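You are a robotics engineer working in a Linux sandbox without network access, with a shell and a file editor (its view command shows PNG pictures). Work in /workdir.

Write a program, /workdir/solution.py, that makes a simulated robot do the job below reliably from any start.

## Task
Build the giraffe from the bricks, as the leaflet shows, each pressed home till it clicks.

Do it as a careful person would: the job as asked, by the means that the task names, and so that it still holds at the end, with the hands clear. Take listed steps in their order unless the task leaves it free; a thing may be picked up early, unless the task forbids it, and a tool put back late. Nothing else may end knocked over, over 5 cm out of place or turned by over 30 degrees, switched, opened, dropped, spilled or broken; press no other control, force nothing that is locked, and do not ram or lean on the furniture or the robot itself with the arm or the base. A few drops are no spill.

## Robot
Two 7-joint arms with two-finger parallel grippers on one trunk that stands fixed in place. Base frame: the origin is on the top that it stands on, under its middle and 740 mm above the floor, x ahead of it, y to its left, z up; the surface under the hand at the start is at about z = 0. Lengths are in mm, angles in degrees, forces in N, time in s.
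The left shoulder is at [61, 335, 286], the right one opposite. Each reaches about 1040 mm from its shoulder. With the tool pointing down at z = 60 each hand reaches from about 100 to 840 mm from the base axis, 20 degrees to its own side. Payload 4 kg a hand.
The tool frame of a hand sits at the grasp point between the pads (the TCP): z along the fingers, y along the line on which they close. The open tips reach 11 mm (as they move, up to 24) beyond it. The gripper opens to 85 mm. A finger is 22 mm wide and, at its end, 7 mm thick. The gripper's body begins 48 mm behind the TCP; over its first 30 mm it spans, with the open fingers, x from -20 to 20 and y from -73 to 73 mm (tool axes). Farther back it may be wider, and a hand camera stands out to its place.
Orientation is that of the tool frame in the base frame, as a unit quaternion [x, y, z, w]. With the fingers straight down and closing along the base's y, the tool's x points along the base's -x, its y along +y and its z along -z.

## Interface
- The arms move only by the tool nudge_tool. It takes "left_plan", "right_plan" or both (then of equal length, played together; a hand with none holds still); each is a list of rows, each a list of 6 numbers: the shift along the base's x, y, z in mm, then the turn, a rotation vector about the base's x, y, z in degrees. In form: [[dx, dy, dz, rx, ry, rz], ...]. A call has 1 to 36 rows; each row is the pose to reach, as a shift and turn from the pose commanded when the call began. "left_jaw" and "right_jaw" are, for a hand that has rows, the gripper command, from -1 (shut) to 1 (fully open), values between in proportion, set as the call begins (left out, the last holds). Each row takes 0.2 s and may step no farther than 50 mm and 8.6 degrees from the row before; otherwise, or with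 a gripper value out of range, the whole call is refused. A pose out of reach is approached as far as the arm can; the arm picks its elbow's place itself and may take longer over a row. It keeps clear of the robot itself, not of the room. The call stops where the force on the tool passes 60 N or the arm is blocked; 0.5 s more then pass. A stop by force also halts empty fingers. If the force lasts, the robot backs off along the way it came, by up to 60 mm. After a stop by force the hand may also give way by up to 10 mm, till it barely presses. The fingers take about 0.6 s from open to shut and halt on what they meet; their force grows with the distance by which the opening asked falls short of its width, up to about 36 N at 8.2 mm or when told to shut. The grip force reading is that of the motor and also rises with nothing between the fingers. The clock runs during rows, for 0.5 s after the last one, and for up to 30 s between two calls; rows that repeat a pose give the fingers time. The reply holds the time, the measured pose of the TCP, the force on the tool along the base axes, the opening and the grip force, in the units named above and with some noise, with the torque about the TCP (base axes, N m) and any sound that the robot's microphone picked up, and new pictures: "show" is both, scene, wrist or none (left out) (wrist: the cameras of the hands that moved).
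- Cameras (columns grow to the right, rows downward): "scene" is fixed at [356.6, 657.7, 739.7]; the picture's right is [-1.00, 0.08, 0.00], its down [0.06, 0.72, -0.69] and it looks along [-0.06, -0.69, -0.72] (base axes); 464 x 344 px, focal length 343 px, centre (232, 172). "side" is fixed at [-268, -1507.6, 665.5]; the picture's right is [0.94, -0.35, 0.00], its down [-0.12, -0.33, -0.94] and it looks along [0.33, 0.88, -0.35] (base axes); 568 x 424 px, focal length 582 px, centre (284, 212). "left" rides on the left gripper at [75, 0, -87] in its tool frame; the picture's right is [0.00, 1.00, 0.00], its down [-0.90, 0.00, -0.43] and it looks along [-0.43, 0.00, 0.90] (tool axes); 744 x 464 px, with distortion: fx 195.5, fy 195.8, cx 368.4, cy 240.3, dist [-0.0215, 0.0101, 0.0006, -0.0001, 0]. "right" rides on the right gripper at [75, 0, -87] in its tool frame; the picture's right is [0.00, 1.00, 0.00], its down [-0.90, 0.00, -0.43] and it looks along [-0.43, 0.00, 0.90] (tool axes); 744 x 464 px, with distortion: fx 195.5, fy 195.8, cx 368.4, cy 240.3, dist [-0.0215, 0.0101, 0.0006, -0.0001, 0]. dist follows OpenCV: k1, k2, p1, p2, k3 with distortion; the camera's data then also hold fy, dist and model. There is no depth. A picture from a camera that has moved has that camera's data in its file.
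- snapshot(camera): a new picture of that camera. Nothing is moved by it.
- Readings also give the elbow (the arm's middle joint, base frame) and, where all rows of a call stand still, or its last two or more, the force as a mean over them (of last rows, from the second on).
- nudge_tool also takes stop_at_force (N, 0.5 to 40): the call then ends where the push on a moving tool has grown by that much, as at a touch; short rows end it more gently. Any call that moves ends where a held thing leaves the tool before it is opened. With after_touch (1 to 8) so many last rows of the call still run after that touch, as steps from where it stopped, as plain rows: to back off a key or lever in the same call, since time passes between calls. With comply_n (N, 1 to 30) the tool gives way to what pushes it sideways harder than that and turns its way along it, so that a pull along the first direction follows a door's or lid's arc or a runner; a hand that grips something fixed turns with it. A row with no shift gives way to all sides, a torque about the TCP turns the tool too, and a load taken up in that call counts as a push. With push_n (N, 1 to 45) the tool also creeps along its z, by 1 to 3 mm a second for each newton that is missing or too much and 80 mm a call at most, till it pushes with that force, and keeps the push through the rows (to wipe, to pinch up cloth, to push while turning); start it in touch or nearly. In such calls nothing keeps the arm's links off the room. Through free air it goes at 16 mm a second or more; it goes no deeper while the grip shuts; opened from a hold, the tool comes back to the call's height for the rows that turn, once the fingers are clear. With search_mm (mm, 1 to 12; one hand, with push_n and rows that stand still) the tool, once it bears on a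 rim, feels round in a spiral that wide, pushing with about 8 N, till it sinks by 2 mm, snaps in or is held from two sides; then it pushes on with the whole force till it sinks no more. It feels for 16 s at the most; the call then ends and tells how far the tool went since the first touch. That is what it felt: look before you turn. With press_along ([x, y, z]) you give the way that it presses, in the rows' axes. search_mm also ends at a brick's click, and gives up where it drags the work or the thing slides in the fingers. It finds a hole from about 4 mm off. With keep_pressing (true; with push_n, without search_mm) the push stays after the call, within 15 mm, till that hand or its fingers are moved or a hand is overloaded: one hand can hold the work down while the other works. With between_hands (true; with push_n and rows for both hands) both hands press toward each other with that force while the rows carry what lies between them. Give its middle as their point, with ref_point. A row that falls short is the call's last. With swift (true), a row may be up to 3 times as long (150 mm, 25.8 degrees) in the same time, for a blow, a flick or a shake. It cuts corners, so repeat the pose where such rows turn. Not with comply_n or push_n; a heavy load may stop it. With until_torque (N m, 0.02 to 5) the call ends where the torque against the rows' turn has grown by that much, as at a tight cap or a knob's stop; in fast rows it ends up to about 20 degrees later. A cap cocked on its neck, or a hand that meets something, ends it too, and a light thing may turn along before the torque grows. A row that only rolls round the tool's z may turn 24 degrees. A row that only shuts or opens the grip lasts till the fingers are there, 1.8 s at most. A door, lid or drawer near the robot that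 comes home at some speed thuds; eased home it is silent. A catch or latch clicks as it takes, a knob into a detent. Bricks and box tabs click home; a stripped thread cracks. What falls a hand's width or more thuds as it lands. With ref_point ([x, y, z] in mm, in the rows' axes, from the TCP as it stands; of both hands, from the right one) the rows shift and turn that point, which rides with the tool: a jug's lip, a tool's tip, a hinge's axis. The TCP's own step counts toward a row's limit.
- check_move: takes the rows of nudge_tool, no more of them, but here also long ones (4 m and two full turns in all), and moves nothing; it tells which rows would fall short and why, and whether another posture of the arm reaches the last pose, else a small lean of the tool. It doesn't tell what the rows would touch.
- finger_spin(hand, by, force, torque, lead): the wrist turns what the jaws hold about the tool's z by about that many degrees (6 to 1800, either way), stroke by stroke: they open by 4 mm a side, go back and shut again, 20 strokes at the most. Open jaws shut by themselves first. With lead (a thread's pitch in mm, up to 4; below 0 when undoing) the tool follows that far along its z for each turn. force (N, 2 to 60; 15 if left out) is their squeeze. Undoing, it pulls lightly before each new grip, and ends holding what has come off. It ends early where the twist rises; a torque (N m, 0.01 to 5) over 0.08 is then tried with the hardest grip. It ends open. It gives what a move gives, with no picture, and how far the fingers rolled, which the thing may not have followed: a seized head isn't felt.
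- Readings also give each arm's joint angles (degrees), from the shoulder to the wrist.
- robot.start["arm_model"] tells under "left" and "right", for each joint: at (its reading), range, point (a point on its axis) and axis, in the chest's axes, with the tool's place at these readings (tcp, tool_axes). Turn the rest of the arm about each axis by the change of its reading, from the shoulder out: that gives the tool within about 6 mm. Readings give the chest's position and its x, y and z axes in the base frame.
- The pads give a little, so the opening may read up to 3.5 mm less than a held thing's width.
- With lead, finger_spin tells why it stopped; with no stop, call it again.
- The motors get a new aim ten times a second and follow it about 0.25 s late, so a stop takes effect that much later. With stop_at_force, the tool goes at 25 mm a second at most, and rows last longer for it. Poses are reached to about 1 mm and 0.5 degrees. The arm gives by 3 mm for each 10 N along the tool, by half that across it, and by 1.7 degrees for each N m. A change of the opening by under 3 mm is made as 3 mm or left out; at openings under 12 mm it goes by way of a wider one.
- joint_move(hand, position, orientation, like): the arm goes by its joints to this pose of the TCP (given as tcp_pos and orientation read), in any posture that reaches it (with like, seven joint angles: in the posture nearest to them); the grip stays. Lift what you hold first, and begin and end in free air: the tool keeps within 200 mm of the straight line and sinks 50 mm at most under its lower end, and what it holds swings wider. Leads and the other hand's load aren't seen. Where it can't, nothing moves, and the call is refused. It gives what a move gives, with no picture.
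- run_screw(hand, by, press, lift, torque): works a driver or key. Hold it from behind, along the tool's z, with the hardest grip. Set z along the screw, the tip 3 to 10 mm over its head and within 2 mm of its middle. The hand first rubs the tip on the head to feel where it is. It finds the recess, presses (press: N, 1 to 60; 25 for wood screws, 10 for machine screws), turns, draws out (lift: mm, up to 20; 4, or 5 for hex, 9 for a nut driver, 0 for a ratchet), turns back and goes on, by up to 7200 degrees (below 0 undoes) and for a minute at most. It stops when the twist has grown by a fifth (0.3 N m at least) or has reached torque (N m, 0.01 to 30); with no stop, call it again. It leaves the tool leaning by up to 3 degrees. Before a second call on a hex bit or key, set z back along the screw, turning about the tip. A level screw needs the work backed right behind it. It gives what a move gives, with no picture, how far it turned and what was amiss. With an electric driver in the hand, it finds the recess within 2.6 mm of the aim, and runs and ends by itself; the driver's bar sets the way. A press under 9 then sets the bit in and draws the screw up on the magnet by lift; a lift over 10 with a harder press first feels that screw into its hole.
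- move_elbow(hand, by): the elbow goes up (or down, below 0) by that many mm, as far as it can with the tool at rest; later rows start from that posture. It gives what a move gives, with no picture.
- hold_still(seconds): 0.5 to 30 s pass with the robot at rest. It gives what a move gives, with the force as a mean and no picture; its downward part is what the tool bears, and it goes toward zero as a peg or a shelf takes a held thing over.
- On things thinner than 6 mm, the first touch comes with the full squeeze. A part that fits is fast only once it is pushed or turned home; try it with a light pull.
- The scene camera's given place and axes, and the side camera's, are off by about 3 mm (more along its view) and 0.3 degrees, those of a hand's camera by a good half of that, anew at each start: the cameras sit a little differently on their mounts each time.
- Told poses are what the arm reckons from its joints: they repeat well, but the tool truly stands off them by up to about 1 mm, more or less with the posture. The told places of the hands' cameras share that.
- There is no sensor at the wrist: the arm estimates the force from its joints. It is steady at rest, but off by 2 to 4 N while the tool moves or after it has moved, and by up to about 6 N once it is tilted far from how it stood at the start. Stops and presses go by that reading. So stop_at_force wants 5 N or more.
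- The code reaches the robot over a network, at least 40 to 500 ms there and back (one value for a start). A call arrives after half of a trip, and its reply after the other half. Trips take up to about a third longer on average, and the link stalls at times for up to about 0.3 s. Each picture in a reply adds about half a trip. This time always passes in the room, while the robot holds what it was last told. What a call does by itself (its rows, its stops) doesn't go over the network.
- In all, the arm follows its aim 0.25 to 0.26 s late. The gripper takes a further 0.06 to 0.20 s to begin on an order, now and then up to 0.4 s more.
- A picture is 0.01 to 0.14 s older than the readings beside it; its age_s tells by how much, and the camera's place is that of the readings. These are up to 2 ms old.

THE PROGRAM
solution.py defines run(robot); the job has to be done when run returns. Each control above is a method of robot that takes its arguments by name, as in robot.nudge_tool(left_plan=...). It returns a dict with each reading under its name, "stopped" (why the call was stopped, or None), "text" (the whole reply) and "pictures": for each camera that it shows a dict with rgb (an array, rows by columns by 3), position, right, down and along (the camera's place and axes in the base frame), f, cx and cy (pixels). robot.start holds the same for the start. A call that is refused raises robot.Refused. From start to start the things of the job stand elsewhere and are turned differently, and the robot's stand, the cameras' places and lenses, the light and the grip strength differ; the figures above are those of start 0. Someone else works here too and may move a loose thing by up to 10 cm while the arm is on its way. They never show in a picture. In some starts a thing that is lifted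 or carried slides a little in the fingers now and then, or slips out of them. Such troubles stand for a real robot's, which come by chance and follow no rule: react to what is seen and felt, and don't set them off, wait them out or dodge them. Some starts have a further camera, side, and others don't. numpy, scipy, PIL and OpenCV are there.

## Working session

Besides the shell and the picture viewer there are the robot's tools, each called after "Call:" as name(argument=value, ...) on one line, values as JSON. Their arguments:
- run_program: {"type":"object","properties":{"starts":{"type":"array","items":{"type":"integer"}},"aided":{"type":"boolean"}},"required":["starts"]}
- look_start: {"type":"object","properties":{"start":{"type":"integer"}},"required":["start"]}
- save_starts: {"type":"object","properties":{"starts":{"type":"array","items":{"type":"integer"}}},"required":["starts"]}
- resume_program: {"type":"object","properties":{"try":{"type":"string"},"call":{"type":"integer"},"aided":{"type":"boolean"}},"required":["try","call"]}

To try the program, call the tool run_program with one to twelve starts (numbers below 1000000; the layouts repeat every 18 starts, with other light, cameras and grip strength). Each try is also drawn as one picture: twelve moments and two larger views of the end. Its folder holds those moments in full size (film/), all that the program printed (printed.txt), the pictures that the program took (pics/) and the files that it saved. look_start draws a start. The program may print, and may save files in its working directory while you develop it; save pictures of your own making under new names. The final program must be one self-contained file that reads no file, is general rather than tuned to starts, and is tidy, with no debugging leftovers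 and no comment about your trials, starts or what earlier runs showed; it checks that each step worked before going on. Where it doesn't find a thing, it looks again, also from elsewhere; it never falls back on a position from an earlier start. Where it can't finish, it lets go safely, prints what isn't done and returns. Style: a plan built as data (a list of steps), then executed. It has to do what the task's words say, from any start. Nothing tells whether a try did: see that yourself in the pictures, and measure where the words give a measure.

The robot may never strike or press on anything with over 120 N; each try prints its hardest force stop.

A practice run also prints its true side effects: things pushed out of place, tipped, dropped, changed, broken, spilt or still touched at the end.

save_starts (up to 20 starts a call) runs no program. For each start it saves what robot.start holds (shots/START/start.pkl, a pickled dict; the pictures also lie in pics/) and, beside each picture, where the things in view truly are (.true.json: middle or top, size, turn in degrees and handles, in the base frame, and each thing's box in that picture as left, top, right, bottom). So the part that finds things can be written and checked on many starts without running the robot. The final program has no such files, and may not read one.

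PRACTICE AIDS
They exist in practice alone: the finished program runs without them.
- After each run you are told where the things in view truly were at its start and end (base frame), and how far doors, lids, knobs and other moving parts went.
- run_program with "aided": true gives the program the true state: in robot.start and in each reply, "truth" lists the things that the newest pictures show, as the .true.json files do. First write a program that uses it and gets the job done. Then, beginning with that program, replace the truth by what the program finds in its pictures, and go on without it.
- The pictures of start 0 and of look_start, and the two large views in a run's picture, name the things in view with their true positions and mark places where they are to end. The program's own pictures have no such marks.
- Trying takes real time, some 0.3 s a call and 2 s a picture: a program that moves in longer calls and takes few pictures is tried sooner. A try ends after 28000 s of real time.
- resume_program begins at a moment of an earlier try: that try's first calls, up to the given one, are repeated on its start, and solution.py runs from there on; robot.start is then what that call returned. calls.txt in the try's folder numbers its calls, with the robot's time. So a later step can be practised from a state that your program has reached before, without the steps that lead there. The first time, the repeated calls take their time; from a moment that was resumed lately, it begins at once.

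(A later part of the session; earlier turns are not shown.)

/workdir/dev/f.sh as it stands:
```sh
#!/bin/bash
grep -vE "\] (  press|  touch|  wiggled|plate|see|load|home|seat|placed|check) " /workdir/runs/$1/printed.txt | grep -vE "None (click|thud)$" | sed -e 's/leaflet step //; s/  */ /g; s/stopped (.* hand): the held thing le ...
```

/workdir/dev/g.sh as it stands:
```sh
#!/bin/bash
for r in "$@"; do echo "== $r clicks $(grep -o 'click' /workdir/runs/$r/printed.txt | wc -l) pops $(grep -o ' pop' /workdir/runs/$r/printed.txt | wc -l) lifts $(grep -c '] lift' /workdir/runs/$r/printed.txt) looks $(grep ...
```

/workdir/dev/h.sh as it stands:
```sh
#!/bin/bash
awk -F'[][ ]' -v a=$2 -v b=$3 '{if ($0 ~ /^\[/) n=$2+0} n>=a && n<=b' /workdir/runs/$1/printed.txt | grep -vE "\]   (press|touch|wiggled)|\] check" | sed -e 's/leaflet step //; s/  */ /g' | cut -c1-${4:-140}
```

Call:
run_program(starts=[180,181,183,185,186,187,188,189,190,191,192,196])

```text
start 180: the program ran to its end; ended at 933 s after 475 calls; force stops 0; side effects: none; picture: runs/026_start180/film.png
truly, at the start (base frame, mm): green base plate middle [260.0, 13.0, 5.0], turned 87.0 degrees; brown two-by-two brick middle [369.0, 5.0, 12.0], turned -170.0 degrees; brown two-by-two brick middle [410.0, 87.0, 12.0], turned 101.0 degrees; light green two-by-two brick middle [425.0, 339.0, 12.0], turned -22.0 degrees; yellow two-by-two brick middle [421.0, -106.0, 12.0], turned -155.0 degrees; yellow two-by-two brick middle [256.0, 255.0, 12.0], turned -152.0 degrees; light green two-by-two sloped brick middle [365.0, -262.0, 12.0], turned 142.0 degrees; yellow two-by-six brick middle [133.0, 110.0, 12.0], turned 30.0 degrees; yellow two-by-two sloped brick middle [268.0,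 -125.0, 12.0], turned -74.0 degrees; orange two-by-two brick middle [259.0, -215.0, 12.0], turned 76.0 degrees; yellow two-by-two brick middle [404.0, 261.0, 12.0], turned -3.0 degrees; orange two-by-two brick middle [101.0, -57.0, 12.0], turned 17.0 degrees; yellow two-by-two brick middle [325.0, -324.0, 12.0], turned -80.0 degrees; orange two-by-two brick middle [350.0, 110.0, 12.0], turned -73.0 degrees; yellow two-by-four brick middle [218.0, -394.0, 12.0], turned -42.0 degrees; brown two-by-two sloped brick middle [459.0, 190.0, 12.0], turned 172.0 degrees
truly, at the end (base frame, mm): green base plate middle [260.0, 10.0, 5.0], turned 85.0 degrees; brown two-by-two brick middle [255.0, -54.0, 18.0], turned 175.0 degrees; brown two-by-two brick middle [260.0, 10.0, 18.0], turned 85.0 degrees; light green two-by-two brick middle [266.0, 74.0, 18.0], turned -95.0 degrees; yellow two-by-two brick middle [255.0, -54.0, 37.0], turned 175.0 degrees; yellow two-by-two brick middle [261.0, 10.0, 114.0], turned 175.0 degrees; light green two-by-two sloped brick middle [266.0, 74.0, 37.0], turned 85.0 degrees; yellow two-by-six brick middle [258.0, -22.0, 57.0], turned 85.0 degrees; yellow two-by-two sloped brick middle [255.0, -54.0, 76.0], turned -95.0 degrees; orange two-by-two brick middle [261.0, 10.0, 95.0], turned 85.0 degrees; yellow two-by-two brick middle [260.0, 10.0, 37.0], turned -95.0 degrees; orange two-by-two brick middle [261.0, 10.0, 133.0], turned 85.0 degrees; yellow two-by-two brick middle [261.0, 10.0, 76.0], turned -5.0 degrees; orange two-by-two brick middle [258.0, -22.0, 76.0], turned -95.0 degrees; yellow two-by-four brick middle [263.0, 26.0, 153.0], turned -95.0 degrees; brown two-by-two sloped brick middle [261.0, 10.0, 172.0], turned 85.0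 degrees

start 181: the program ran to its end; ended at 896 s after 459 calls; force stops 0; side effects: none; picture: runs/026_start181/film.png
truly, at the start (base frame, mm): green base plate middle [222.0, 6.0, 5.0], turned 82.0 degrees; brown two-by-two brick middle [364.0, 58.0, 12.0], turned -131.0 degrees; brown two-by-two brick middle [286.0, 394.0, 12.0], turned 66.0 degrees; light green two-by-two brick middle [368.0, 279.0, 12.0], turned -18.0 degrees; yellow two-by-two brick middle [95.0, 67.0, 12.0], turned 134.0 degrees; yellow two-by-two brick middle [434.0, 328.0, 12.0], turned 132.0 degrees; light green two-by-two sloped brick middle [239.0, -323.0, 12.0], turned -57.0 degrees; yellow two-by-six brick middle [235.0, 293.0, 12.0], turned 130.0 degrees; yellow two-by-two sloped brick middle [386.0, -157.0, 12.0], turned 2.0 degrees; orange two-by-two brick middle [324.0, -220.0, 12.0], turned 20.0 degrees; yellow two-by-two brick middle [496.0, 135.0, 12.0], turned 150.0 degrees; orange two-by-two brick middle [385.0, -30.0, 12.0], turned 17.0 degrees; yellow two-by-two brick middle [94.0, -137.0, 12.0], turned 7.0 degrees; yellow two-by-four brick middle [456.0, -59.0, 12.0], turned 64.0 degrees; brown two-by-two sloped brick middle [263.0, 208.0, 12.0], turned 109.0 degrees; leaflet middle [654.0, -73.0, 133.0], turned -89.0 degrees
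truly, at the end (base frame, mm): green base plate middle [216.0, 4.0, 5.0], turned 84.0 degrees; brown two-by-two brick middle [209.0, -60.0, 18.0], turned 174.0 degrees; brown two-by-two brick middle [216.0, 4.0, 18.0], turned 84.0 degrees; light green two-by-two brick middle [223.0, 68.0, 18.0], turned -6.0 degrees; yellow two-by-two brick middle [216.0, 4.0, 114.0], turned 174.0 degrees; yellow two-by-two brick middle [216.0, 4.0, 76.0], turned 84.0 degrees; light green two-by-two sloped brick middle [223.0, 68.0, 37.0], turned 84.0 degrees; yellow two-by-six brick middle [213.0, -28.0, 57.0], turned 84.0 degrees; yellow two-by-two sloped brick middle [210.0, -60.0, 76.0], turned -96.0 degrees; orange two-by-two brick middle [216.0, 4.0, 95.0], turned 84.0 degrees; yellow two-by-two brick middle [209.0, -60.0, 37.0], turned 174.0 degrees; orange two-by-two brick middle [213.0, -28.0, 76.0], turned 84.0 degrees; yellow two-by-two brick middle [216.0, 4.0, 37.0], turned -6.0 degrees; orange two-by-two brick middle [217.0, 4.0, 133.0], turned 84.0 degrees; yellow two-by-four brick middle [218.0, 20.0, 153.0], turned -96.0 degrees; brown two-by-two sloped brick middle [217.0, 4.0, 172.0], turned 84.0 degrees

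start 183: the program ran to its end; ended at 895 s after 461 calls; force stops 0; side effects: none; picture: runs/026_start183/film.png
truly, at the start (base frame, mm): green base plate middle [252.0, 42.0, 5.0], turned 92.0 degrees; brown two-by-two brick middle [57.0, 85.0, 12.0], turned 19.0 degrees; brown two-by-two brick middle [174.0, 199.0, 12.0], turned 163.0 degrees; light green two-by-two brick middle [427.0, 269.0, 12.0], turned 30.0 degrees; yellow two-by-two brick middle [149.0, 74.0, 12.0], turned -178.0 degrees; yellow two-by-two brick middle [183.0, 418.0, 12.0], turned 179.0 degrees; light green two-by-two sloped brick middle [132.0, -268.0, 12.0], turned 135.0 degrees; yellow two-by-six brick middle [368.0, 87.0, 12.0], turned -43.0 degrees; yellow two-by-two sloped brick middle [335.0, 186.0, 12.0], turned -101.0 degrees; orange two-by-two brick middle [305.0, -115.0, 12.0], turned 125.0 degrees; yellow two-by-two brick middle [245.0, 373.0, 12.0], turned -167.0 degrees; orange two-by-two brick middle [263.0, -219.0, 12.0], turned -118.0 degrees; yellow two-by-two brick middle [469.0, -237.0, 12.0], turned 32.0 degrees; orange two-by-two brick middle [325.0, 403.0, 12.0], turned 127.0 degrees; yellow two-by-four brick middle [213.0, -156.0, 12.0], turned -175.0 degrees; brown two-by-two sloped brick middle [359.0, -44.0, 12.0], turned 120.0 degrees
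truly, at the end (base frame, mm): green base plate middle [251.0, 45.0, 5.0], turned 91.0 degrees; brown two-by-two brick middle [251.0, 45.0, 18.0], turned 1.0 degrees; brown two-by-two brick middle [253.0, -19.0, 18.0], turned -179.0 degrees; light green two-by-two brick middle [250.0, 109.0, 18.0], turned 91.0 degrees; yellow two-by-two brick middle [252.0, 45.0, 37.0], turned -179.0 degrees; yellow two-by-two brick middle [252.0, 46.0, 114.0], turned -179.0 degrees; light green two-by-two sloped brick middle [250.0, 110.0, 37.0], turned 91.0 degrees; yellow two-by-six brick middle [252.0, 14.0, 57.0], turned -89.0 degrees; yellow two-by-two sloped brick middle [253.0, -18.0, 76.0], turned -89.0 degrees; orange two-by-two brick middle [252.0, 14.0, 76.0], turned -179.0 degrees; yellow two-by-two brick middle [252.0, 46.0, 76.0], turned -179.0 degrees; orange two-by-two brick middle [252.0, 46.0, 95.0], turned -89.0 degrees; yellow two-by-two brick middle [253.0, -18.0, 37.0], turned 91.0 degrees; orange two-by-two brick middle [252.0, 46.0, 133.0], turned 91.0 degrees; yellow two-by-four brick middle [251.0, 62.0, 153.0], turned -89.0 degrees; brown two-by-two sloped brick middle [252.0, 46.0, 172.0], turned 91.0 degrees

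start 185: the program ran to its end; ended at 792 s after 403 calls; force stops 0; side effects: none; picture: runs/026_start185/film.png
truly, at the start (base frame, mm): green base plate middle [215.0, -176.0, 5.0], turned 93.0 degrees; brown two-by-two brick middle [439.0, 125.0, 12.0], turned -145.0 degrees; brown two-by-two brick middle [346.0, 128.0, 12.0], turned -16.0 degrees; light green two-by-two brick middle [317.0, -13.0, 12.0], turned -60.0 degrees; yellow two-by-two brick middle [350.0, 47.0, 12.0], turned 54.0 degrees; yellow two-by-two brick middle [377.0, -157.0, 12.0], turned -154.0 degrees; light green two-by-two sloped brick middle [333.0, -488.0, 12.0], turned 15.0 degrees; yellow two-by-six brick middle [426.0, 22.0, 12.0], turned -88.0 degrees; yellow two-by-two sloped brick middle [374.0, -90.0, 12.0], turned 97.0 degrees; orange two-by-two brick middle [246.0, -339.0, 12.0], turned -60.0 degrees; yellow two-by-two brick middle [198.0, 106.0, 12.0], turned -91.0 degrees; orange two-by-two brick middle [326.0, -389.0, 12.0], turned -69.0 degrees; yellow two-by-two brick middle [126.0, -259.0, 12.0], turned 30.0 degrees; orange two-by-two brick middle [134.0, -34.0, 12.0], turned 178.0 degrees; yellow two-by-four brick middle [391.0, -285.0, 12.0], turned -56.0 degrees; brown two-by-two sloped brick middle [288.0, 139.0, 12.0], turned -128.0 degrees
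truly, at the end (base frame, mm): green base plate middle [208.0, -173.0, 5.0], turned 97.0 degrees; brown two-by-two brick middle [216.0, -237.0, 18.0], turned -173.0 degrees; brown two-by-two brick middle [208.0, -173.0, 18.0], turned -83.0 degrees; light green two-by-two brick middle [200.0, -110.0, 18.0], turned -83.0 degrees; yellow two-by-two brick middle [208.0, -173.0, 37.0], turned 7.0 degrees; yellow two-by-two brick middle [216.0, -237.0, 37.0], turned -173.0 degrees; light green two-by-two sloped brick middle [200.0, -110.0, 37.0], turned 97.0 degrees; yellow two-by-six brick middle [212.0, -205.0, 57.0], turned -83.0 degrees; yellow two-by-two sloped brick middle [216.0, -237.0, 76.0], turned -83.0 degrees; orange two-by-two brick middle [212.0, -205.0, 76.0], turned -83.0 degrees; yellow two-by-two brick middle [208.0, -173.0, 76.0], turned 97.0 degrees; orange two-by-two brick middle [208.0, -173.0, 95.0], turned -83.0 degrees; yellow two-by-two brick middle [208.0, -174.0, 114.0], turned 97.0 degrees; orange two-by-two brick middle [208.0, -174.0, 133.0], turned -173.0 degrees; yellow two-by-four brick middle [206.0, -158.0, 153.0], turned -83.0 degrees; brown two-by-two sloped brick middle [208.0, -174.0, 172.0], turned 97.0 degrees

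start 186: the program ran to its end; ended at 1028 s after 485 calls; force stops 0; side effects: none; picture: runs/026_start186/film.png
truly, at the start (base frame, mm): green base plate middle [137.0, -88.0, 5.0], turned 72.0 degrees; brown two-by-two brick middle [382.0, -57.0, 12.0], turned 152.0 degrees; brown two-by-two brick middle [209.0, 316.0, 12.0], turned 171.0 degrees; light green two-by-two brick middle [32.0, 89.0, 12.0], turned 120.0 degrees; yellow two-by-two brick middle [308.0, 74.0, 12.0], turned 154.0 degrees; yellow two-by-two brick middle [203.0, 127.0, 12.0], turned 147.0 degrees; light green two-by-two sloped brick middle [211.0, 63.0, 12.0], turned 81.0 degrees; yellow two-by-six brick middle [331.0, 247.0, 12.0], turned -98.0 degrees; yellow two-by-two sloped brick middle [257.0, -32.0, 12.0], turned 152.0 degrees; orange two-by-two brick middle [396.0, -164.0, 12.0], turned -110.0 degrees; yellow two-by-two brick middle [242.0, 407.0, 12.0], turned -57.0 degrees; orange two-by-two brick middle [197.0, -394.0, 12.0], turned 164.0 degrees; yellow two-by-two brick middle [285.0, 136.0, 12.0], turned -89.0 degrees; orange two-by-two brick middle [443.0, 23.0, 12.0], turned 70.0 degrees; yellow two-by-four brick middle [299.0, -313.0, 12.0], turned 155.0 degrees; brown two-by-two sloped brick middle [20.0, 257.0, 12.0], turned -88.0 degrees
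truly, at the end (base frame, mm): green base plate middle [139.0, -84.0, 5.0], turned 74.0 degrees; brown two-by-two brick middle [122.0, -146.0, 18.0], turned 74.0 degrees; brown two-by-two brick middle [139.0, -84.0, 18.0], turned 164.0 degrees; light green two-by-two brick middle [157.0, -23.0, 18.0], turned 74.0 degrees; yellow two-by-two brick middle [122.0, -146.0, 37.0], turned 74.0 degrees; yellow two-by-two brick middle [139.0, -84.0, 76.0], turned 164.0 degrees; light green two-by-two sloped brick middle [157.0, -23.0, 37.0], turned 74.0 degrees; yellow two-by-six brick middle [131.0, -115.0, 57.0], turned -106.0 degrees; yellow two-by-two sloped brick middle [122.0, -146.0, 76.0], turned -106.0 degrees; orange two-by-two brick middle [131.0, -115.0, 76.0], turned -106.0 degrees; yellow two-by-two brick middle [139.0, -84.0, 114.0], turned -106.0 degrees; orange two-by-two brick middle [139.0, -84.0, 133.0], turned 164.0 degrees; yellow two-by-two brick middle [139.0, -84.0, 37.0], turned -106.0 degrees; orange two-by-two brick middle [139.0, -84.0, 95.0], turned 74.0 degrees; yellow two-by-four brick middle [144.0, -69.0, 153.0], turned 74.0 degrees; brown two-by-two sloped brick middle [139.0, -84.0, 172.0], turned 74.0 degrees

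start 187: the program ran to its end; ended at 911 s after 469 calls; force stops 0; side effects: none; picture: runs/026_start187/film.png
truly, at the start (base frame, mm): green base plate middle [237.0, -121.0, 5.0], turned 88.0 degrees; brown two-by-two brick middle [378.0, 153.0, 12.0], turned 74.0 degrees; brown two-by-two brick middle [236.0, 199.0, 12.0], turned 24.0 degrees; light green two-by-two brick middle [405.0, 224.0, 12.0], turned 104.0 degrees; yellow two-by-two brick middle [119.0, -117.0, 12.0], turned -172.0 degrees; yellow two-by-two brick middle [109.0, 17.0, 12.0], turned 69.0 degrees; light green two-by-two sloped brick middle [232.0, 27.0, 12.0], turned -77.0 degrees; yellow two-by-six brick middle [181.0, 387.0, 12.0], turned -165.0 degrees; yellow two-by-two sloped brick middle [448.0, 125.0, 12.0], turned 72.0 degrees; orange two-by-two brick middle [362.0, -160.0, 12.0], turned 106.0 degrees; yellow two-by-two brick middle [227.0, 118.0, 12.0], turned -47.0 degrees; orange two-by-two brick middle [397.0, -248.0, 12.0], turned 59.0 degrees; yellow two-by-two brick middle [45.0, -211.0, 12.0], turned -120.0 degrees; orange two-by-two brick middle [416.0, -85.0, 12.0], turned -89.0 degrees; yellow two-by-four brick middle [237.0, -328.0, 12.0], turned -31.0 degrees; brown two-by-two sloped brick middle [134.0, 145.0, 12.0], turned -166.0 degrees
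truly, at the end (base frame, mm): green base plate middle [235.0, -119.0, 5.0], turned 87.0 degrees; brown two-by-two brick middle [235.0, -119.0, 18.0], turned -3.0 degrees; brown two-by-two brick middle [232.0, -183.0, 18.0], turned -3.0 degrees; light green two-by-two brick middle [239.0, -55.0, 18.0], turned 87.0 degrees; yellow two-by-two brick middle [232.0, -183.0, 37.0], turned 177.0 degrees; yellow two-by-two brick middle [236.0, -118.0, 114.0], turned 87.0 degrees; light green two-by-two sloped brick middle [239.0, -55.0, 38.0], turned 87.0 degrees; yellow two-by-six brick middle [234.0, -151.0, 57.0], turned -93.0 degrees; yellow two-by-two sloped brick middle [232.0, -183.0, 76.0], turned -93.0 degrees; orange two-by-two brick middle [234.0, -151.0, 76.0], turned 87.0 degrees; yellow two-by-two brick middle [236.0, -119.0, 76.0], turned -93.0 degrees; orange two-by-two brick middle [236.0, -118.0, 133.0], turned 177.0 degrees; yellow two-by-two brick middle [236.0, -119.0, 37.0], turned -93.0 degrees; orange two-by-two brick middle [236.0, -119.0, 95.0], turned -93.0 degrees; yellow two-by-four brick middle [237.0, -102.0, 153.0], turned -93.0 degrees; brown two-by-two sloped brick middle [236.0, -118.0, 172.0], turned 87.0 degrees

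start 188: the program ran to its end; ended at 840 s after 447 calls; force stops 0; side effects: none; picture: runs/026_start188/film.png
truly, at the start (base frame, mm): green base plate middle [217.0, -5.0, 5.0], turned 0.0 degrees; brown two-by-two brick middle [495.0, 434.0, 12.0], turned 174.0 degrees; brown two-by-two brick middle [411.0, 135.0, 12.0], turned 118.0 degrees; light green two-by-two brick middle [342.0, 247.0, 12.0], turned -156.0 degrees; yellow two-by-two brick middle [376.0, 392.0, 12.0], turned 127.0 degrees; yellow two-by-two brick middle [334.0, 521.0, 12.0], turned -175.0 degrees; light green two-by-two sloped brick middle [239.0, -111.0, 12.0], turned -153.0 degrees; yellow two-by-six brick middle [166.0, 133.0, 12.0], turned 82.0 degrees; yellow two-by-two sloped brick middle [430.0, 476.0, 12.0], turned 121.0 degrees; orange two-by-two brick middle [436.0, -49.0, 12.0], turned 130.0 degrees; yellow two-by-two brick middle [194.0, 262.0, 12.0], turned -47.0 degrees; orange two-by-two brick middle [324.0, 121.0, 12.0], turned 0.0 degrees; yellow two-by-two brick middle [249.0, -172.0, 12.0], turned 139.0 degrees; orange two-by-two brick middle [414.0, 199.0, 12.0], turned -140.0 degrees; yellow two-by-four brick middle [343.0, -213.0, 12.0], turned -63.0 degrees; brown two-by-two sloped brick middle [254.0, 126.0, 12.0], turned 104.0 degrees
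truly, at the end (base frame, mm): green base plate middle [217.0, -4.0, 5.0], turned 3.0 degrees; brown two-by-two brick middle [153.0, -8.0, 18.0], turned -177.0 degrees; brown two-by-two brick middle [217.0, -4.0, 18.0], turned 93.0 degrees; light green two-by-two brick middle [281.0, -1.0, 18.0], turned -177.0 degrees; yellow two-by-two brick middle [217.0, -4.0, 37.0], turned 93.0 degrees; yellow two-by-two brick middle [217.0, -4.0, 114.0], turned -177.0 degrees; light green two-by-two sloped brick middle [281.0, -1.0, 38.0], turned 3.0 degrees; yellow two-by-six brick middle [185.0, -6.0, 57.0], turned 3.0 degrees; yellow two-by-two sloped brick middle [153.0, -8.0, 76.0], turned -177.0 degrees; orange two-by-two brick middle [185.0, -6.0, 76.0], turned -177.0 degrees; yellow two-by-two brick middle [217.0, -4.0, 76.0], turned -87.0 degrees; orange two-by-two brick middle [217.0, -4.0, 95.0], turned 3.0 degrees; yellow two-by-two brick middle [153.0, -8.0, 37.0], turned -177.0 degrees; orange two-by-two brick middle [217.0, -4.0, 133.0], turned -87.0 degrees; yellow two-by-four brick middle [233.0, -3.0, 153.0], turned -177.0 degrees; brown two-by-two sloped brick middle [217.0, -4.0, 172.0], turned 3.0 degrees

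start 189: the program ran to its end; ended at 774 s after 410 calls; force stops 0; side effects: none; picture: runs/026_start189/film.png
truly, at the start (base frame, mm): green base plate middle [280.0, -179.0, 5.0], turned -87.0 degrees; brown two-by-two brick middle [390.0, -286.0, 12.0], turned 1.0 degrees; brown two-by-two brick middle [433.0, -167.0, 12.0], turned -10.0 degrees; light green two-by-two brick middle [370.0, -60.0, 12.0], turned 74.0 degrees; yellow two-by-two brick middle [375.0, 92.0, 12.0], turned 13.0 degrees; yellow two-by-two brick middle [186.0, 153.0, 12.0], turned 69.0 degrees; light green two-by-two sloped brick middle [337.0, -364.0, 12.0], turned -28.0 degrees; yellow two-by-six brick middle [270.0, 186.0, 12.0], turned 40.0 degrees; yellow two-by-two sloped brick middle [377.0, -132.0, 12.0], turned -131.0 degrees; orange two-by-two brick middle [200.0, -355.0, 12.0], turned -83.0 degrees; yellow two-by-two brick middle [57.0, -177.0, 12.0], turned 154.0 degrees; orange two-by-two brick middle [162.0, -290.0, 12.0], turned -21.0 degrees; yellow two-by-two brick middle [190.0, -410.0, 12.0], turned 22.0 degrees; orange two-by-two brick middle [192.0, 6.0, 12.0], turned 69.0 degrees; yellow two-by-four brick middle [280.0, -546.0, 12.0], turned 39.0 degrees; brown two-by-two sloped brick middle [269.0, 101.0, 12.0], turned 164.0 degrees
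truly, at the end (base frame, mm): green base plate middle [280.0, -180.0, 5.0], turned -88.0 degrees; brown two-by-two brick middle [282.0, -244.0, 18.0], turned 2.0 degrees; brown two-by-two brick middle [280.0, -180.0, 18.0], turned 2.0 degrees; light green two-by-two brick middle [278.0, -116.0, 18.0], turned 92.0 degrees; yellow two-by-two brick middle [280.0, -180.0, 37.0], turned 2.0 degrees; yellow two-by-two brick middle [280.0, -180.0, 76.0], turned 2.0 degrees; light green two-by-two sloped brick middle [278.0, -116.0, 37.0], turned 92.0 degrees; yellow two-by-six brick middle [281.0, -212.0, 57.0], turned 92.0 degrees; yellow two-by-two sloped brick middle [282.0, -244.0, 76.0], turned -88.0 degrees; orange two-by-two brick middle [280.0, -180.0, 95.0], turned -88.0 degrees; yellow two-by-two brick middle [282.0, -244.0, 37.0], turned -178.0 degrees; orange two-by-two brick middle [280.0, -181.0, 133.0], turned 2.0 degrees; yellow two-by-two brick middle [280.0, -181.0, 114.0], turned -178.0 degrees; orange two-by-two brick middle [281.0, -212.0, 76.0], turned 92.0 degrees; yellow two-by-four brick middle [280.0, -165.0, 153.0], turned -88.0 degrees; brown two-by-two sloped brick middle [280.0, -181.0, 172.0], turned 92.0 degrees

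start 190: the program ran to its end; ended at 881 s after 459 calls; force stops 0; side effects: none; picture: runs/026_start190/film.png
truly, at the start (base frame, mm): green base plate middle [420.0, -57.0, 5.0], turned -169.0 degrees; brown two-by-two brick middle [346.0, 60.0, 12.0], turned 82.0 degrees; brown two-by-two brick middle [68.0, -205.0, 12.0], turned 58.0 degrees; light green two-by-two brick middle [210.0, 159.0, 12.0], turned -132.0 degrees; yellow two-by-two brick middle [240.0, -308.0, 12.0], turned -63.0 degrees; yellow two-by-two brick middle [239.0, -93.0, 12.0], turned 46.0 degrees; light green two-by-two sloped brick middle [777.0, -86.0, 12.0], turned 24.0 degrees; yellow two-by-six brick middle [483.0, -234.0, 12.0], turned 122.0 degrees; yellow two-by-two sloped brick middle [207.0, 81.0, 12.0], turned -9.0 degrees; orange two-by-two brick middle [714.0, -6.0, 12.0], turned -111.0 degrees; yellow two-by-two brick middle [319.0, -234.0, 12.0], turned -112.0 degrees; orange two-by-two brick middle [575.0, -16.0, 12.0], turned 90.0 degrees; yellow two-by-two brick middle [421.0, 70.0, 12.0], turned -57.0 degrees; orange two-by-two brick middle [164.0, 17.0, 12.0], turned -68.0 degrees; yellow two-by-four brick middle [682.0, -122.0, 12.0], turned -148.0 degrees; brown two-by-two sloped brick middle [555.0, 113.0, 12.0], turned -159.0 degrees
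truly, at the end (base frame, mm): green base plate middle [421.0, -55.0, 5.0], turned -166.0 degrees; brown two-by-two brick middle [359.0, -70.0, 18.0], turned 104.0 degrees; brown two-by-two brick middle [421.0, -55.0, 18.0], turned 104.0 degrees; light green two-by-two brick middle [483.0, -40.0, 18.0], turned -166.0 degrees; yellow two-by-two brick middle [422.0, -55.0, 114.0], turned -76.0 degrees; yellow two-by-two brick middle [421.0, -55.0, 37.0], turned 14.0 degrees; light green two-by-two sloped brick middle [483.0, -40.0, 37.0], turned 14.0 degrees; yellow two-by-six brick middle [390.0, -63.0, 57.0], turned -166.0 degrees; yellow two-by-two sloped brick middle [359.0, -70.0, 76.0], turned -166.0 degrees; orange two-by-two brick middle [422.0, -55.0, 133.0], turned 14.0 degrees; yellow two-by-two brick middle [421.0, -55.0, 76.0], turned -76.0 degrees; orange two-by-two brick middle [390.0, -63.0, 76.0], turned 104.0 degrees; yellow two-by-two brick middle [359.0, -70.0, 37.0], turned -76.0 degrees; orange two-by-two brick middle [421.0, -55.0, 95.0], turned 14.0 degrees; yellow two-by-four brick middle [438.0, -51.0, 152.0], turned -166.0 degrees; brown two-by-two sloped brick middle [423.0, -55.0, 172.0], turned 14.0 degrees

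start 191: the program ran to its end; ended at 954 s after 415 calls; force stops 0; side effects: none; picture: runs/026_start191/film.png
truly, at the start (base frame, mm): green base plate middle [212.0, 46.0, 5.0], turned -107.0 degrees; brown two-by-two brick middle [360.0, -270.0, 12.0], turned -152.0 degrees; brown two-by-two brick middle [252.0, 258.0, 12.0], turned 75.0 degrees; light green two-by-two brick middle [310.0, 250.0, 12.0], turned 170.0 degrees; yellow two-by-two brick middle [47.0, 176.0, 12.0], turned 88.0 degrees; yellow two-by-two brick middle [360.0, 396.0, 12.0], turned -173.0 degrees; light green two-by-two sloped brick middle [216.0, -171.0, 12.0], turned -134.0 degrees; yellow two-by-six brick middle [543.0, 281.0, 12.0], turned 150.0 degrees; yellow two-by-two sloped brick middle [421.0, -102.0, 12.0], turned 96.0 degrees; orange two-by-two brick middle [288.0, -285.0, 12.0], turned 21.0 degrees; yellow two-by-two brick middle [439.0, 175.0, 12.0], turned -168.0 degrees; orange two-by-two brick middle [279.0, -372.0, 12.0], turned -5.0 degrees; yellow two-by-two brick middle [435.0, 61.0, 12.0], turned 157.0 degrees; orange two-by-two brick middle [172.0, 298.0, 12.0], turned 2.0 degrees; yellow two-by-four brick middle [371.0, -184.0, 12.0], turned -84.0 degrees; brown two-by-two sloped brick middle [399.0, -11.0, 12.0], turned 151.0 degrees
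truly, at the end (base frame, mm): green base plate middle [209.0, 46.0, 5.0], turned -106.0 degrees; brown two-by-two brick middle [209.0, 46.0, 18.0], turned -106.0 degrees; brown two-by-two brick middle [191.0, -15.0, 18.0], turned 74.0 degrees; light green two-by-two brick middle [227.0, 108.0, 18.0], turned 164.0 degrees; yellow two-by-two brick middle [191.0, -15.0, 37.0], turned 74.0 degrees; yellow two-by-two brick middle [209.0, 46.0, 114.0], turned 74.0 degrees; light green two-by-two sloped brick middle [227.0, 108.0, 37.0], turned 74.0 degrees; yellow two-by-six brick middle [200.0, 16.0, 57.0], turned 74.0 degrees; yellow two-by-two sloped brick middle [191.0, -15.0, 76.0], turned -106.0 degrees; orange two-by-two brick middle [200.0, 16.0, 76.0], turned 74.0 degrees; yellow two-by-two brick middle [209.0, 46.0, 76.0], turned 164.0 degrees; orange two-by-two brick middle [209.0, 46.0, 95.0], turned -106.0 degrees; yellow two-by-two brick middle [209.0, 46.0, 37.0], turned 164.0 degrees; orange two-by-two brick middle [209.0, 46.0, 133.0], turned -16.0 degrees; yellow two-by-four brick middle [214.0, 62.0, 153.0], turned -106.0 degrees; brown two-by-two sloped brick middle [209.0, 46.0, 172.0], turned 74.0 degrees

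start 192: the program ran to its end; ended at 789 s after 449 calls; force stops 0; side effects: none; picture: runs/026_start192/film.png
truly, at the start (base frame, mm): green base plate middle [278.0, 17.0, 5.0], turned 91.0 degrees; brown two-by-two brick middle [399.0, 61.0, 12.0], turned 80.0 degrees; brown two-by-two brick middle [487.0, 225.0, 12.0], turned -147.0 degrees; light green two-by-two brick middle [122.0, 262.0, 12.0], turned 132.0 degrees; yellow two-by-two brick middle [209.0, 176.0, 12.0], turned 31.0 degrees; yellow two-by-two brick middle [404.0, 157.0, 12.0], turned 76.0 degrees; light green two-by-two sloped brick middle [330.0, -122.0, 12.0], turned 15.0 degrees; yellow two-by-six brick middle [283.0, 289.0, 12.0], turned 105.0 degrees; yellow two-by-two sloped brick middle [142.0, 32.0, 12.0], turned -170.0 degrees; orange two-by-two brick middle [416.0, -135.0, 12.0], turned 70.0 degrees; yellow two-by-two brick middle [136.0, 410.0, 12.0], turned -114.0 degrees; orange two-by-two brick middle [213.0, -201.0, 12.0], turned -9.0 degrees; yellow two-by-two brick middle [284.0, -255.0, 12.0], turned -83.0 degrees; orange two-by-two brick middle [498.0, 323.0, 12.0], turned 143.0 degrees; yellow two-by-four brick middle [293.0, -390.0, 12.0], turned -45.0 degrees; brown two-by-two sloped brick middle [421.0, 286.0, 12.0], turned -61.0 degrees
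truly, at the end (base frame, mm): green base plate middle [276.0, 16.0, 5.0], turned 91.0 degrees; brown two-by-two brick middle [276.0, 16.0, 18.0], turned 91.0 degrees; brown two-by-two brick middle [276.0, -48.0, 18.0], turned -179.0 degrees; light green two-by-two brick middle [275.0, 80.0, 18.0], turned -179.0 degrees; yellow two-by-two brick middle [277.0, -48.0, 37.0], turned 1.0 degrees; yellow two-by-two brick middle [276.0, 16.0, 37.0], turned 91.0 degrees; light green two-by-two sloped brick middle [275.0, 80.0, 37.0], turned 91.0 degrees; yellow two-by-six brick middle [276.0, -16.0, 57.0], turned 91.0 degrees; yellow two-by-two sloped brick middle [277.0, -48.0, 76.0], turned -89.0 degrees; orange two-by-two brick middle [276.0, -16.0, 76.0], turned 91.0 degrees; yellow two-by-two brick middle [276.0, 16.0, 114.0], turned -89.0 degrees; orange two-by-two brick middle [276.0, 16.0, 95.0], turned 1.0 degrees; yellow two-by-two brick middle [276.0, 16.0, 76.0], turned 1.0 degrees; orange two-by-two brick middle [276.0, 15.0, 133.0], turned 91.0 degrees; yellow two-by-four brick middle [276.0, 31.0, 153.0], turned 91.0 degrees; brown two-by-two sloped brick middle [276.0, 15.0, 172.0], turned 91.0 degrees

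start 196: the program ran to its end; ended at 918 s after 421 calls; force stops 0; side effects: none; picture: runs/026_start196/film.png
truly, at the start (base frame, mm): green base plate middle [401.0, 119.0, 5.0], turned -118.0 degrees; brown two-by-two brick middle [659.0, -50.0, 12.0], turned 66.0 degrees; brown two-by-two brick middle [742.0, -1.0, 12.0], turned -110.0 degrees; light green two-by-two brick middle [582.0, 0.0, 12.0], turned -91.0 degrees; yellow two-by-two brick middle [497.0, -63.0, 12.0], turned -113.0 degrees; yellow two-by-two brick middle [751.0, -155.0, 12.0], turned -133.0 degrees; light green two-by-two sloped brick middle [182.0, 242.0, 12.0], turned -70.0 degrees; yellow two-by-six brick middle [900.0, 1.0, 12.0], turned 142.0 degrees; yellow two-by-two sloped brick middle [643.0, 117.0, 12.0], turned 149.0 degrees; orange two-by-two brick middle [196.0, -68.0, 12.0], turned 174.0 degrees; yellow two-by-two brick middle [673.0, 308.0, 12.0], turned -81.0 degrees; orange two-by-two brick middle [163.0, 41.0, 12.0], turned 118.0 degrees; yellow two-by-two brick middle [556.0, 104.0, 12.0], turned -97.0 degrees; orange two-by-two brick middle [583.0, -99.0, 12.0], turned 41.0 degrees; yellow two-by-four brick middle [213.0, 160.0, 12.0], turned -11.0 degrees; brown two-by-two sloped brick middle [712.0, 188.0, 12.0], turned 159.0 degrees
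truly, at the end (base frame, mm): green base plate middle [404.0, 121.0, 5.0], turned -116.0 degrees; brown two-by-two brick middle [376.0, 63.0, 18.0], turned 64.0 degrees; brown two-by-two brick middle [404.0, 121.0, 18.0], turned -116.0 degrees; light green two-by-two brick middle [431.0, 178.0, 18.0], turned -26.0 degrees; yellow two-by-two brick middle [376.0, 63.0, 37.0], turned -116.0 degrees; yellow two-by-two brick middle [404.0, 121.0, 114.0], turned -116.0 degrees; light green two-by-two sloped brick middle [431.0, 179.0, 37.0], turned 64.0 degrees; yellow two-by-six brick middle [390.0, 92.0, 57.0], turned 64.0 degrees; yellow two-by-two sloped brick middle [376.0, 63.0, 76.0], turned -116.0 degrees; orange two-by-two brick middle [404.0, 121.0, 95.0], turned -116.0 degrees; yellow two-by-two brick middle [404.0, 121.0, 76.0], turned -116.0 degrees; orange two-by-two brick middle [404.0, 120.0, 133.0], turned 65.0 degrees; yellow two-by-two brick middle [404.0, 121.0, 37.0], turned -116.0 degrees; orange two-by-two brick middle [390.0, 92.0, 76.0], turned 64.0 degrees; yellow two-by-four brick middle [411.0, 135.0, 153.0], turned -115.0 degrees; brown two-by-two sloped brick middle [404.0, 120.0, 172.0], turned 65.0 degrees
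```

```bash
cd /workdir; dev/g.sh 026_start{180,181,183,185,186,187,188,189,190,191,192,196} | cut -c1-130
```

```text
== 026_start180 clicks 15 pops 0 lifts 2 looks 5
2, brown 2x2 brick: the right hand fell short
[66 157] transfer 2, brown 2x2 brick left [258.95 15.42 10.56] tool z [ 0.01 0.17 -0.98] to [420. 20. 0.] [-0. -0.17 -0.98]
[78 192] lift 6.80
[92 218] pushed 0 0 -1.32 -1
[100 234] pushed 5 0 -0.72 -1
[108 250] pushed -5 0 -0.12 -1
[116 267] pushed 0 5 0.58 -1
[125 284] pushed 0 -5 -0.02 -1
8, orange 2x2 brick: the brick has slid too far in the fingers
The giraffe is built.
== 026_start181 clicks 15 pops 0 lifts 7 looks 11
[235 453] refused it found no way there; nothing moved {'position': array([ 433.8, -302.4, 1023.5]), 'like': array([ 4., -12., 0.,
The giraffe is built.
== 026_start183 clicks 15 pops 0 lifts 9 looks 2
[180 366] transfer 3, lime sloped brick right [ 133.43 -270.98 0.05] tool z [-0.54 0.54 -0.64] to [ 96.52 143.48 0. ] [-0.54 0.54 
[191 397] refused it found no way there; nothing moved {'position': array([130.1, 109.8, 79.9]), 'like': array([ 49.7, 44.5, 1.5, 
The giraffe is built.
== 026_start185 clicks 15 pops 0 lifts 2 looks 2
[12 41] last look True 0.45 0.68
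[148 293] refused it found no way there; nothing moved {'position': array([ 433.7, -302.4, 1023.3]), 'like': array([ 4., -12., 0.,
4, yellow 2x6 brick: the left hand fell short
[275 549] transfer 7, yellow 2x2 brick left [ 127.2 -255.18 0.01] tool z [ 0.33 -0.55 -0.77] to [ 340. -100. 0.] [ 0.64 -0. -0.77]
The giraffe is built.
== 026_start186 clicks 15 pops 0 lifts 1 looks 17
2, brown 2x2 brick: the left arm finds no free way
[390 814] transfer 10, brown sloped brick right [ 20.12 254.39 0.02] tool z [-0.02 0.5 -0.87] to [303.48 -96.52 0. ] [-0.35 -0.35 
[397 834] transfer 10, brown sloped brick right [ 19.19 256.97 0.06] tool z [-0.03 0.64 -0.77] to [303.48 -96.52 0. ] [-0.45 -0.45
[409 863] !! joint_move SLIP
10, brown sloped brick: SLIP
[421 892] transfer 10, brown sloped brick left [353.77 62.7 15.78] tool z [-0.63 0.14 -0.77] to [ 312.64 -112.64 15.9 ] [-0.54 -0.
[427 903] last look False 0.67 0.81
[438 929] transfer 10, brown sloped brick right [ 314.19 -114.16 15.97] tool z [ 0.46 -0.45 -0.77] to [ 303.48 -103.48 0. ] [-0.41
[446 948] last look True 0.47 0.46
The giraffe is built.
== 026_start187 clicks 15 pops 0 lifts 4 looks 4
[136 284] transfer 4, yellow 2x6 brick left [179.21 388.62 -0.02] tool z [-0.62 -0.16 -0.77] to [ 60. -180. 0.] [-0.64 0. -0.77]
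[145 301] refused it found no way there; nothing moved {'position': array([202.2, 141. , 187.3]), 'like': array([ 42.8, 25.7, 17.4
[180 372] lift 8.34
[328 636] !! joint_move SLIP
8, orange 2x2 brick: SLIP
[338 653] transfer 8, orange 2x2 brick left [ 395.43 -177.58 23.56] tool z [ 0.13 -0.76 -0.64] to [ 394.65 -125.35 15.9 ] [-0.45 -
[358 699] transfer 8, orange 2x2 brick left [ 394.65 -125.35 15.9 ] tool z [ 0.54 0.54 -0.64] to [ 380. -140. 0.] [-0.45 -0.45 -0.
[365 711] last look True 0.47 0.50
The giraffe is built.
== 026_start188 clicks 15 pops 0 lifts 1 looks 5
[298 545] !! joint_move SLIP
8, orange 2x2 brick: SLIP
[308 564] transfer 8, orange 2x2 brick right [316.94 101.04 23.55] tool z [ 0.71 -0.28 -0.64] to [ 200.72 -180. 15.9 ] [-0.64 0. -
[320 589] !! joint_move SLIP
8, orange 2x2 brick: SLIP
[332 610] transfer 8, orange 2x2 brick left [ 230.52 -203.97 23.53] tool z [-0.75 -0.16 -0.64] to [ 194.65 -165.35 15.9 ] [-0.45 -
[348 646] transfer 8, orange 2x2 brick left [ 194.65 -165.35 15.9 ] tool z [-0. -0. -1.] to [ 180. -180. 0.] [-0.61 -0.61 -0.5 ]
The giraffe is built.
== 026_start189 clicks 15 pops 0 lifts 1 looks 4
[291 543] transfer 7, yellow 2x2 brick right [ 188.83 -407.31 -0.09] tool z [-0.18 0.47 -0.87] to [ 100. -140. 0.] [-0.35 -0.35 -0
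The giraffe is built.
== 026_start190 clicks 15 pops 0 lifts 2 looks 5
[313 588] !! joint_move SLIP
8, orange 2x2 brick: SLIP
[322 606] transfer 8, orange 2x2 brick left [542.82 -47.99 23.46] tool z [-0.33 -0.07 -0.94] to [ 434.65 -205.35 15.9 ] [-0.58 -0.
[338 636] transfer 8, orange 2x2 brick left [ 434.52 -203.38 15.93] tool z [ 0.24 0.24 -0.94] to [ 420. -220. 0.] [ 0.82 -0. -0.57
[390 737] !! joint_move SLIP
9, yellow 2x4 brick: SLIP
The giraffe is built.
== 026_start191 clicks 15 pops 0 lifts 0 looks 3
[36 115] transfer 2, brown 2x2 brick left [ 286.3 -285.14 0.05] tool z [ 0.06 -0.16 -0.98] to [ 100. -140. 0.] [ 0.17 -0. -0.98]
[47 144] !! nudge_tool stopped in row 3 (left hand): the held thing left the tool; the commanded pose is now the measured one None
2, brown 2x2 brick: stopped in row 3 (left hand): the held thing left the tool; the commanded pose is now the measured one
[52 154] transfer 2, brown 2x2 brick right [ 326.28 -351.99 -0.02] tool z [-0.28 0.58 -0.77] to [ 100. -140. 0.] [-0.64 0. -0.77]
[72 199] refused it found no way there; nothing moved {'position': array([ 515.8, -121.3, 536.1]), 'like': array([ 44.7, 12.7, 0.1
[161 387] transfer 3, lime sloped brick left [258.49 -12.07 26.3 ] tool z [ 0.28 0.18 -0.94] to [ 55.08 140. 0. ] [ 0.7 -0. -0.71]
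[167 406] transfer 3, lime sloped brick left [262.96 -6.58 19.11] tool z [ 0.34 -0.04 -0.94] to [296.52 256.52 0. ] [-0.61 -0.61 -
The giraffe is built.
== 026_start192 clicks 15 pops 0 lifts 1 looks 5
[58 115] transfer 2, lime 2x2 brick right [122.54 262.8 0.01] tool z [-0.23 0.25 -0.94] to [420. 20. 0.] [-0.24 0.24 -0.94]
[170 300] !! joint_move SLIP
4, yellow 2x6 brick: SLIP
[181 324] last look True 0.02 0.72
[316 546] transfer 7, yellow 2x2 brick right [133.79 409.21 -0.1 ] tool z [-0.45 0.21 -0.87] to [420. 20. 0.] [-0.5 0. -0.87]
[370 642] !! joint_move SLIP
8, orange 2x2 brick: SLIP
The giraffe is built.
== 026_start196 clicks 15 pops 0 lifts 2 looks 3
[141 324] transfer 4, yellow 2x6 brick left [903.85 1.85 -0.01] tool z [ 0.51 -0.4 -0.77] to [300. 300. 0.] [-0. -0.64 -0.77]
[317 697] !! joint_move SLIP
7, yellow 2x2 brick: SLIP
The giraffe is built.
```

View /workdir/runs/026_start190/film.png

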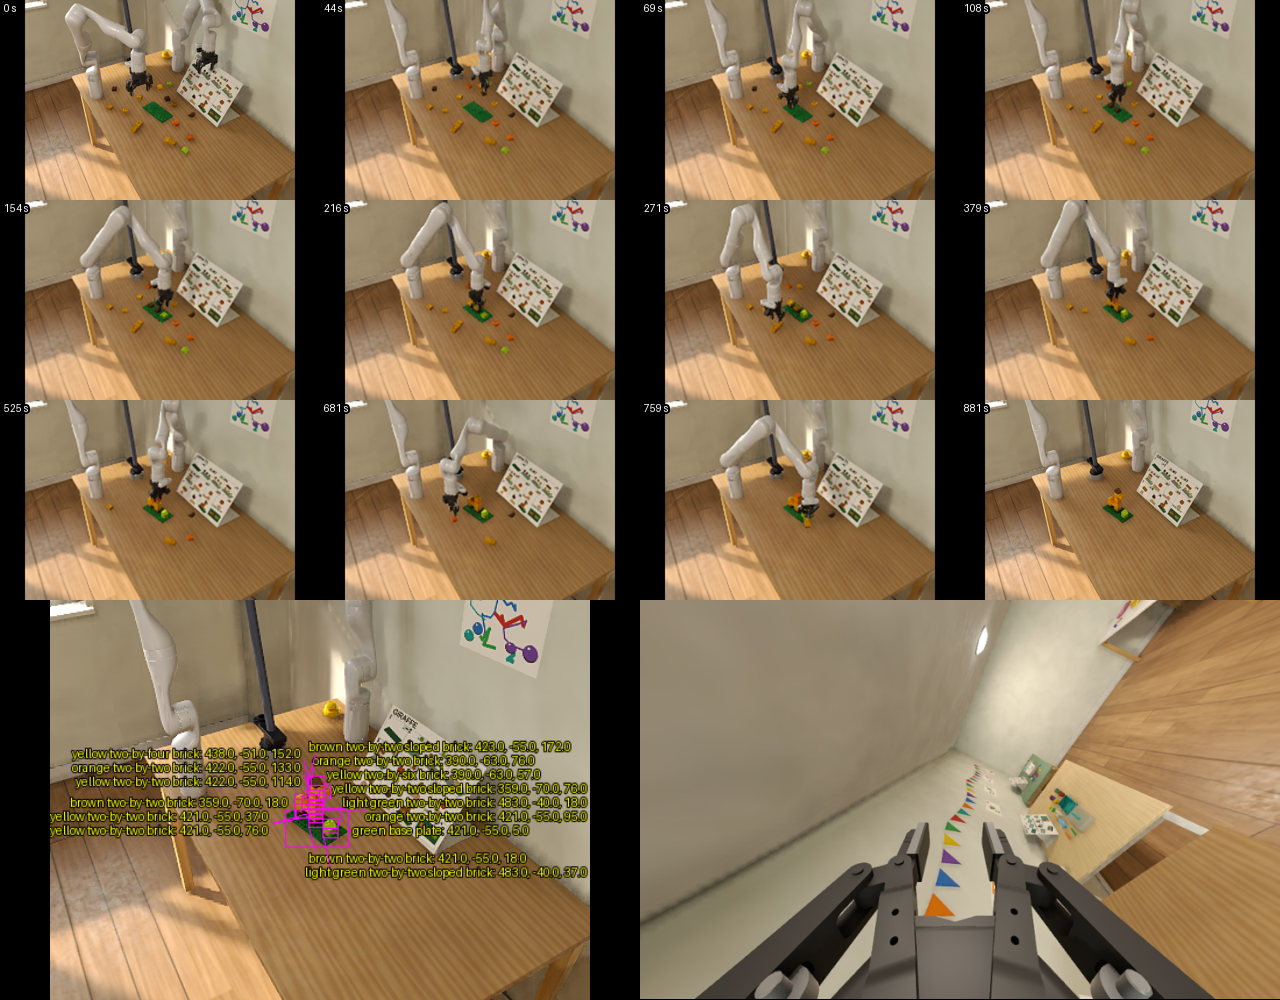

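```bash
cd /workdir; dev/h.sh 026_start180 40 130 170; grep -E "^\[(5[0-9]|6[0-9]) .*(press|touch|wiggled)" runs/026_start180/printed.txt | cut -c1-120
```

```text
[41 104] plate [258.71 13.44 0.03] [-0.08 -0.23 87.08] 96.40 0.76 [0.76]
[41 104] placed [-0.04 -0.05 0.13] 0.72 brown
[41 104] transfer 2, brown 2x2 brick right [409.55 86.72 -0.02] tool z [ 0. 0. -1.] to None [ 0. -0. -1.]
[44 109] see brown 2x2 brick [408.49 88.15 -0.07] 10.78 [-0. 0. 1.] 0.73 184.76
[44 109] see yellow 2x2 brick [253.59 258.09 -0.13] 28.33 [ 0. -0. 1.] 0.92 inf
[44 109] see yellow 2x2 brick [403.27 263.34 0.07] -3.16 [ 0. -0. 1.] 0.71 262.83
[46 118] last look True 0.74 0.73
[51 126] plate [258.58 13.6 -0.13] [-0.18 -0.24 87.08] 87.74 0.73 [0.73]
[51 126] load [-0.48 1.2 31.05] 0.72 free [ 0.39 0.02 -0.33] [ 0.01 -0.63 -0.08] 0.72 1.00
[51 126] home [-0.92 -0.53 60.65] [-0. 0.11 0.29] tips [7.6 7.6] -0.07 dz -0.98 0.00
[51 126] seat 96 0.74
[54 130] plate [258.29 13.35 0.11] [-0.27 -0.38 87.07] 77.96 0.82 [0.82]
[54 130] load [-0.63 1.44 30.35] 0.67 free [0.29 0.09 0.29] [ 0.19 -1.59 -0.15] 0.68 1.01
[54 130] home [-0.12 0.1 12.64] [0.11 0.12 0.29] tips [6.9 6.9] -0.09 dz -0.28 0.11
[60 144] !! nudge_tool None click
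2, brown 2x2 brick: the right hand fell short
[62 147] look_at [258.29 13.35 39.2 ] 210 right
[64 149] plate [259.49 15.32 0.06] [-0.86 -0.72 87. ] 104.73 0.61 [0.61]
[64 149] see brown 2x2 brick [258.95 15.42 10.56] -2.68 [0. 0. 1.] 0.74 239.11
[64 149] see yellow 2x2 brick [256.16 258.75 -0.09] 27.40 [ 0. -0. 1.] 0.78 342.73
[64 149] see yellow sloped brick [ 267.47 -123.43 0.02] -74.94 [0. 0. 1.] 0.61 290.57
[64 149] see orange 2x2 brick [ 99.18 -54.7 -0.06] 16.13 [-0. -0. 1.] 0.79 inf
[64 149] see orange 2x2 brick [ 258.04 -213.57 -0.11] 77.05 [ 0. -0. 1.] 0.59 344.04
[66 157] plate [259.43 14.77 -1.31] [ 0.15 -0.13 87.16] 92.61 0.54 [0.54]
[66 157] transfer 2, brown 2x2 brick left [258.95 15.42 10.56] tool z [ 0.01 0.17 -0.98] to [420. 20. 0.] [-0. -0.17 -0.98]
[72 182] plate [259.7 12.08 1.63] [-0.53 -0.53 86.94] 84.99 0.62 [0.62]
[72 182] see brown 2x2 brick [259.66 12.27 10.67] -3.79 [-0. -0. 1.] 0.67 190.27
[72 182] see yellow 2x6 brick [132.27 109.54 -0.14] 29.57 [ 0. -0. 1.] 0.79 236.62
[74 187] last look True 0.62 0.67
[78 192] plate [259.64 12.78 6.8 ] [-0.58 -0.15 86.92] 62.80 0.85 [0.85]
[78 192] lift 6.80
[82 198] plate [259.95 12.41 0.03] [-0.67 -0.43 86.83] 81.46 0.61 [0.61]
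[82 198] placed [-0.01 -0.26 0.77] 0.65 brown
[92 218] pushed 0 0 -1.32 -1
[100 234] pushed 5 0 -0.72 -1
[108 250] pushed -5 0 -0.12 -1
[116 267] pushed 0 5 0.58 -1
[125 284] pushed 0 -5 -0.02 -1
[126 286] transfer 2, lime 2x2 brick left [425.13 338.53 -0.09] tool z [ 0. -0. -1.] to None [-0. -0. -1.]
[129 291] see lime 2x2 brick [424.8 338.64 -0.04] 67.14 [-0. 0. 1.] 0.74 189.83
[129 291] see yellow 2x2 brick [254.11 253.31 0.04] 27.59 [-0. 0. 1.] 0.86 inf
[129 291] see yellow 2x2 brick [404.03 259.25 0.01] -3.10 [-0. 0. 1.] 0.63 210.44
[55 134]   touch [-0.34 -0.44  3.44] [-1.5 -1.4  7.9]
[56 137]   wiggled [-0.14  0.66  3.44] [ 0.7 -0.3  5.4]
[57 139]   press -3.00 3.44 [-0.03 -1.18 12.08] -1
[58 141]   press -5.56 3.34 [-2.54 -2.   19.1 ] -1
```

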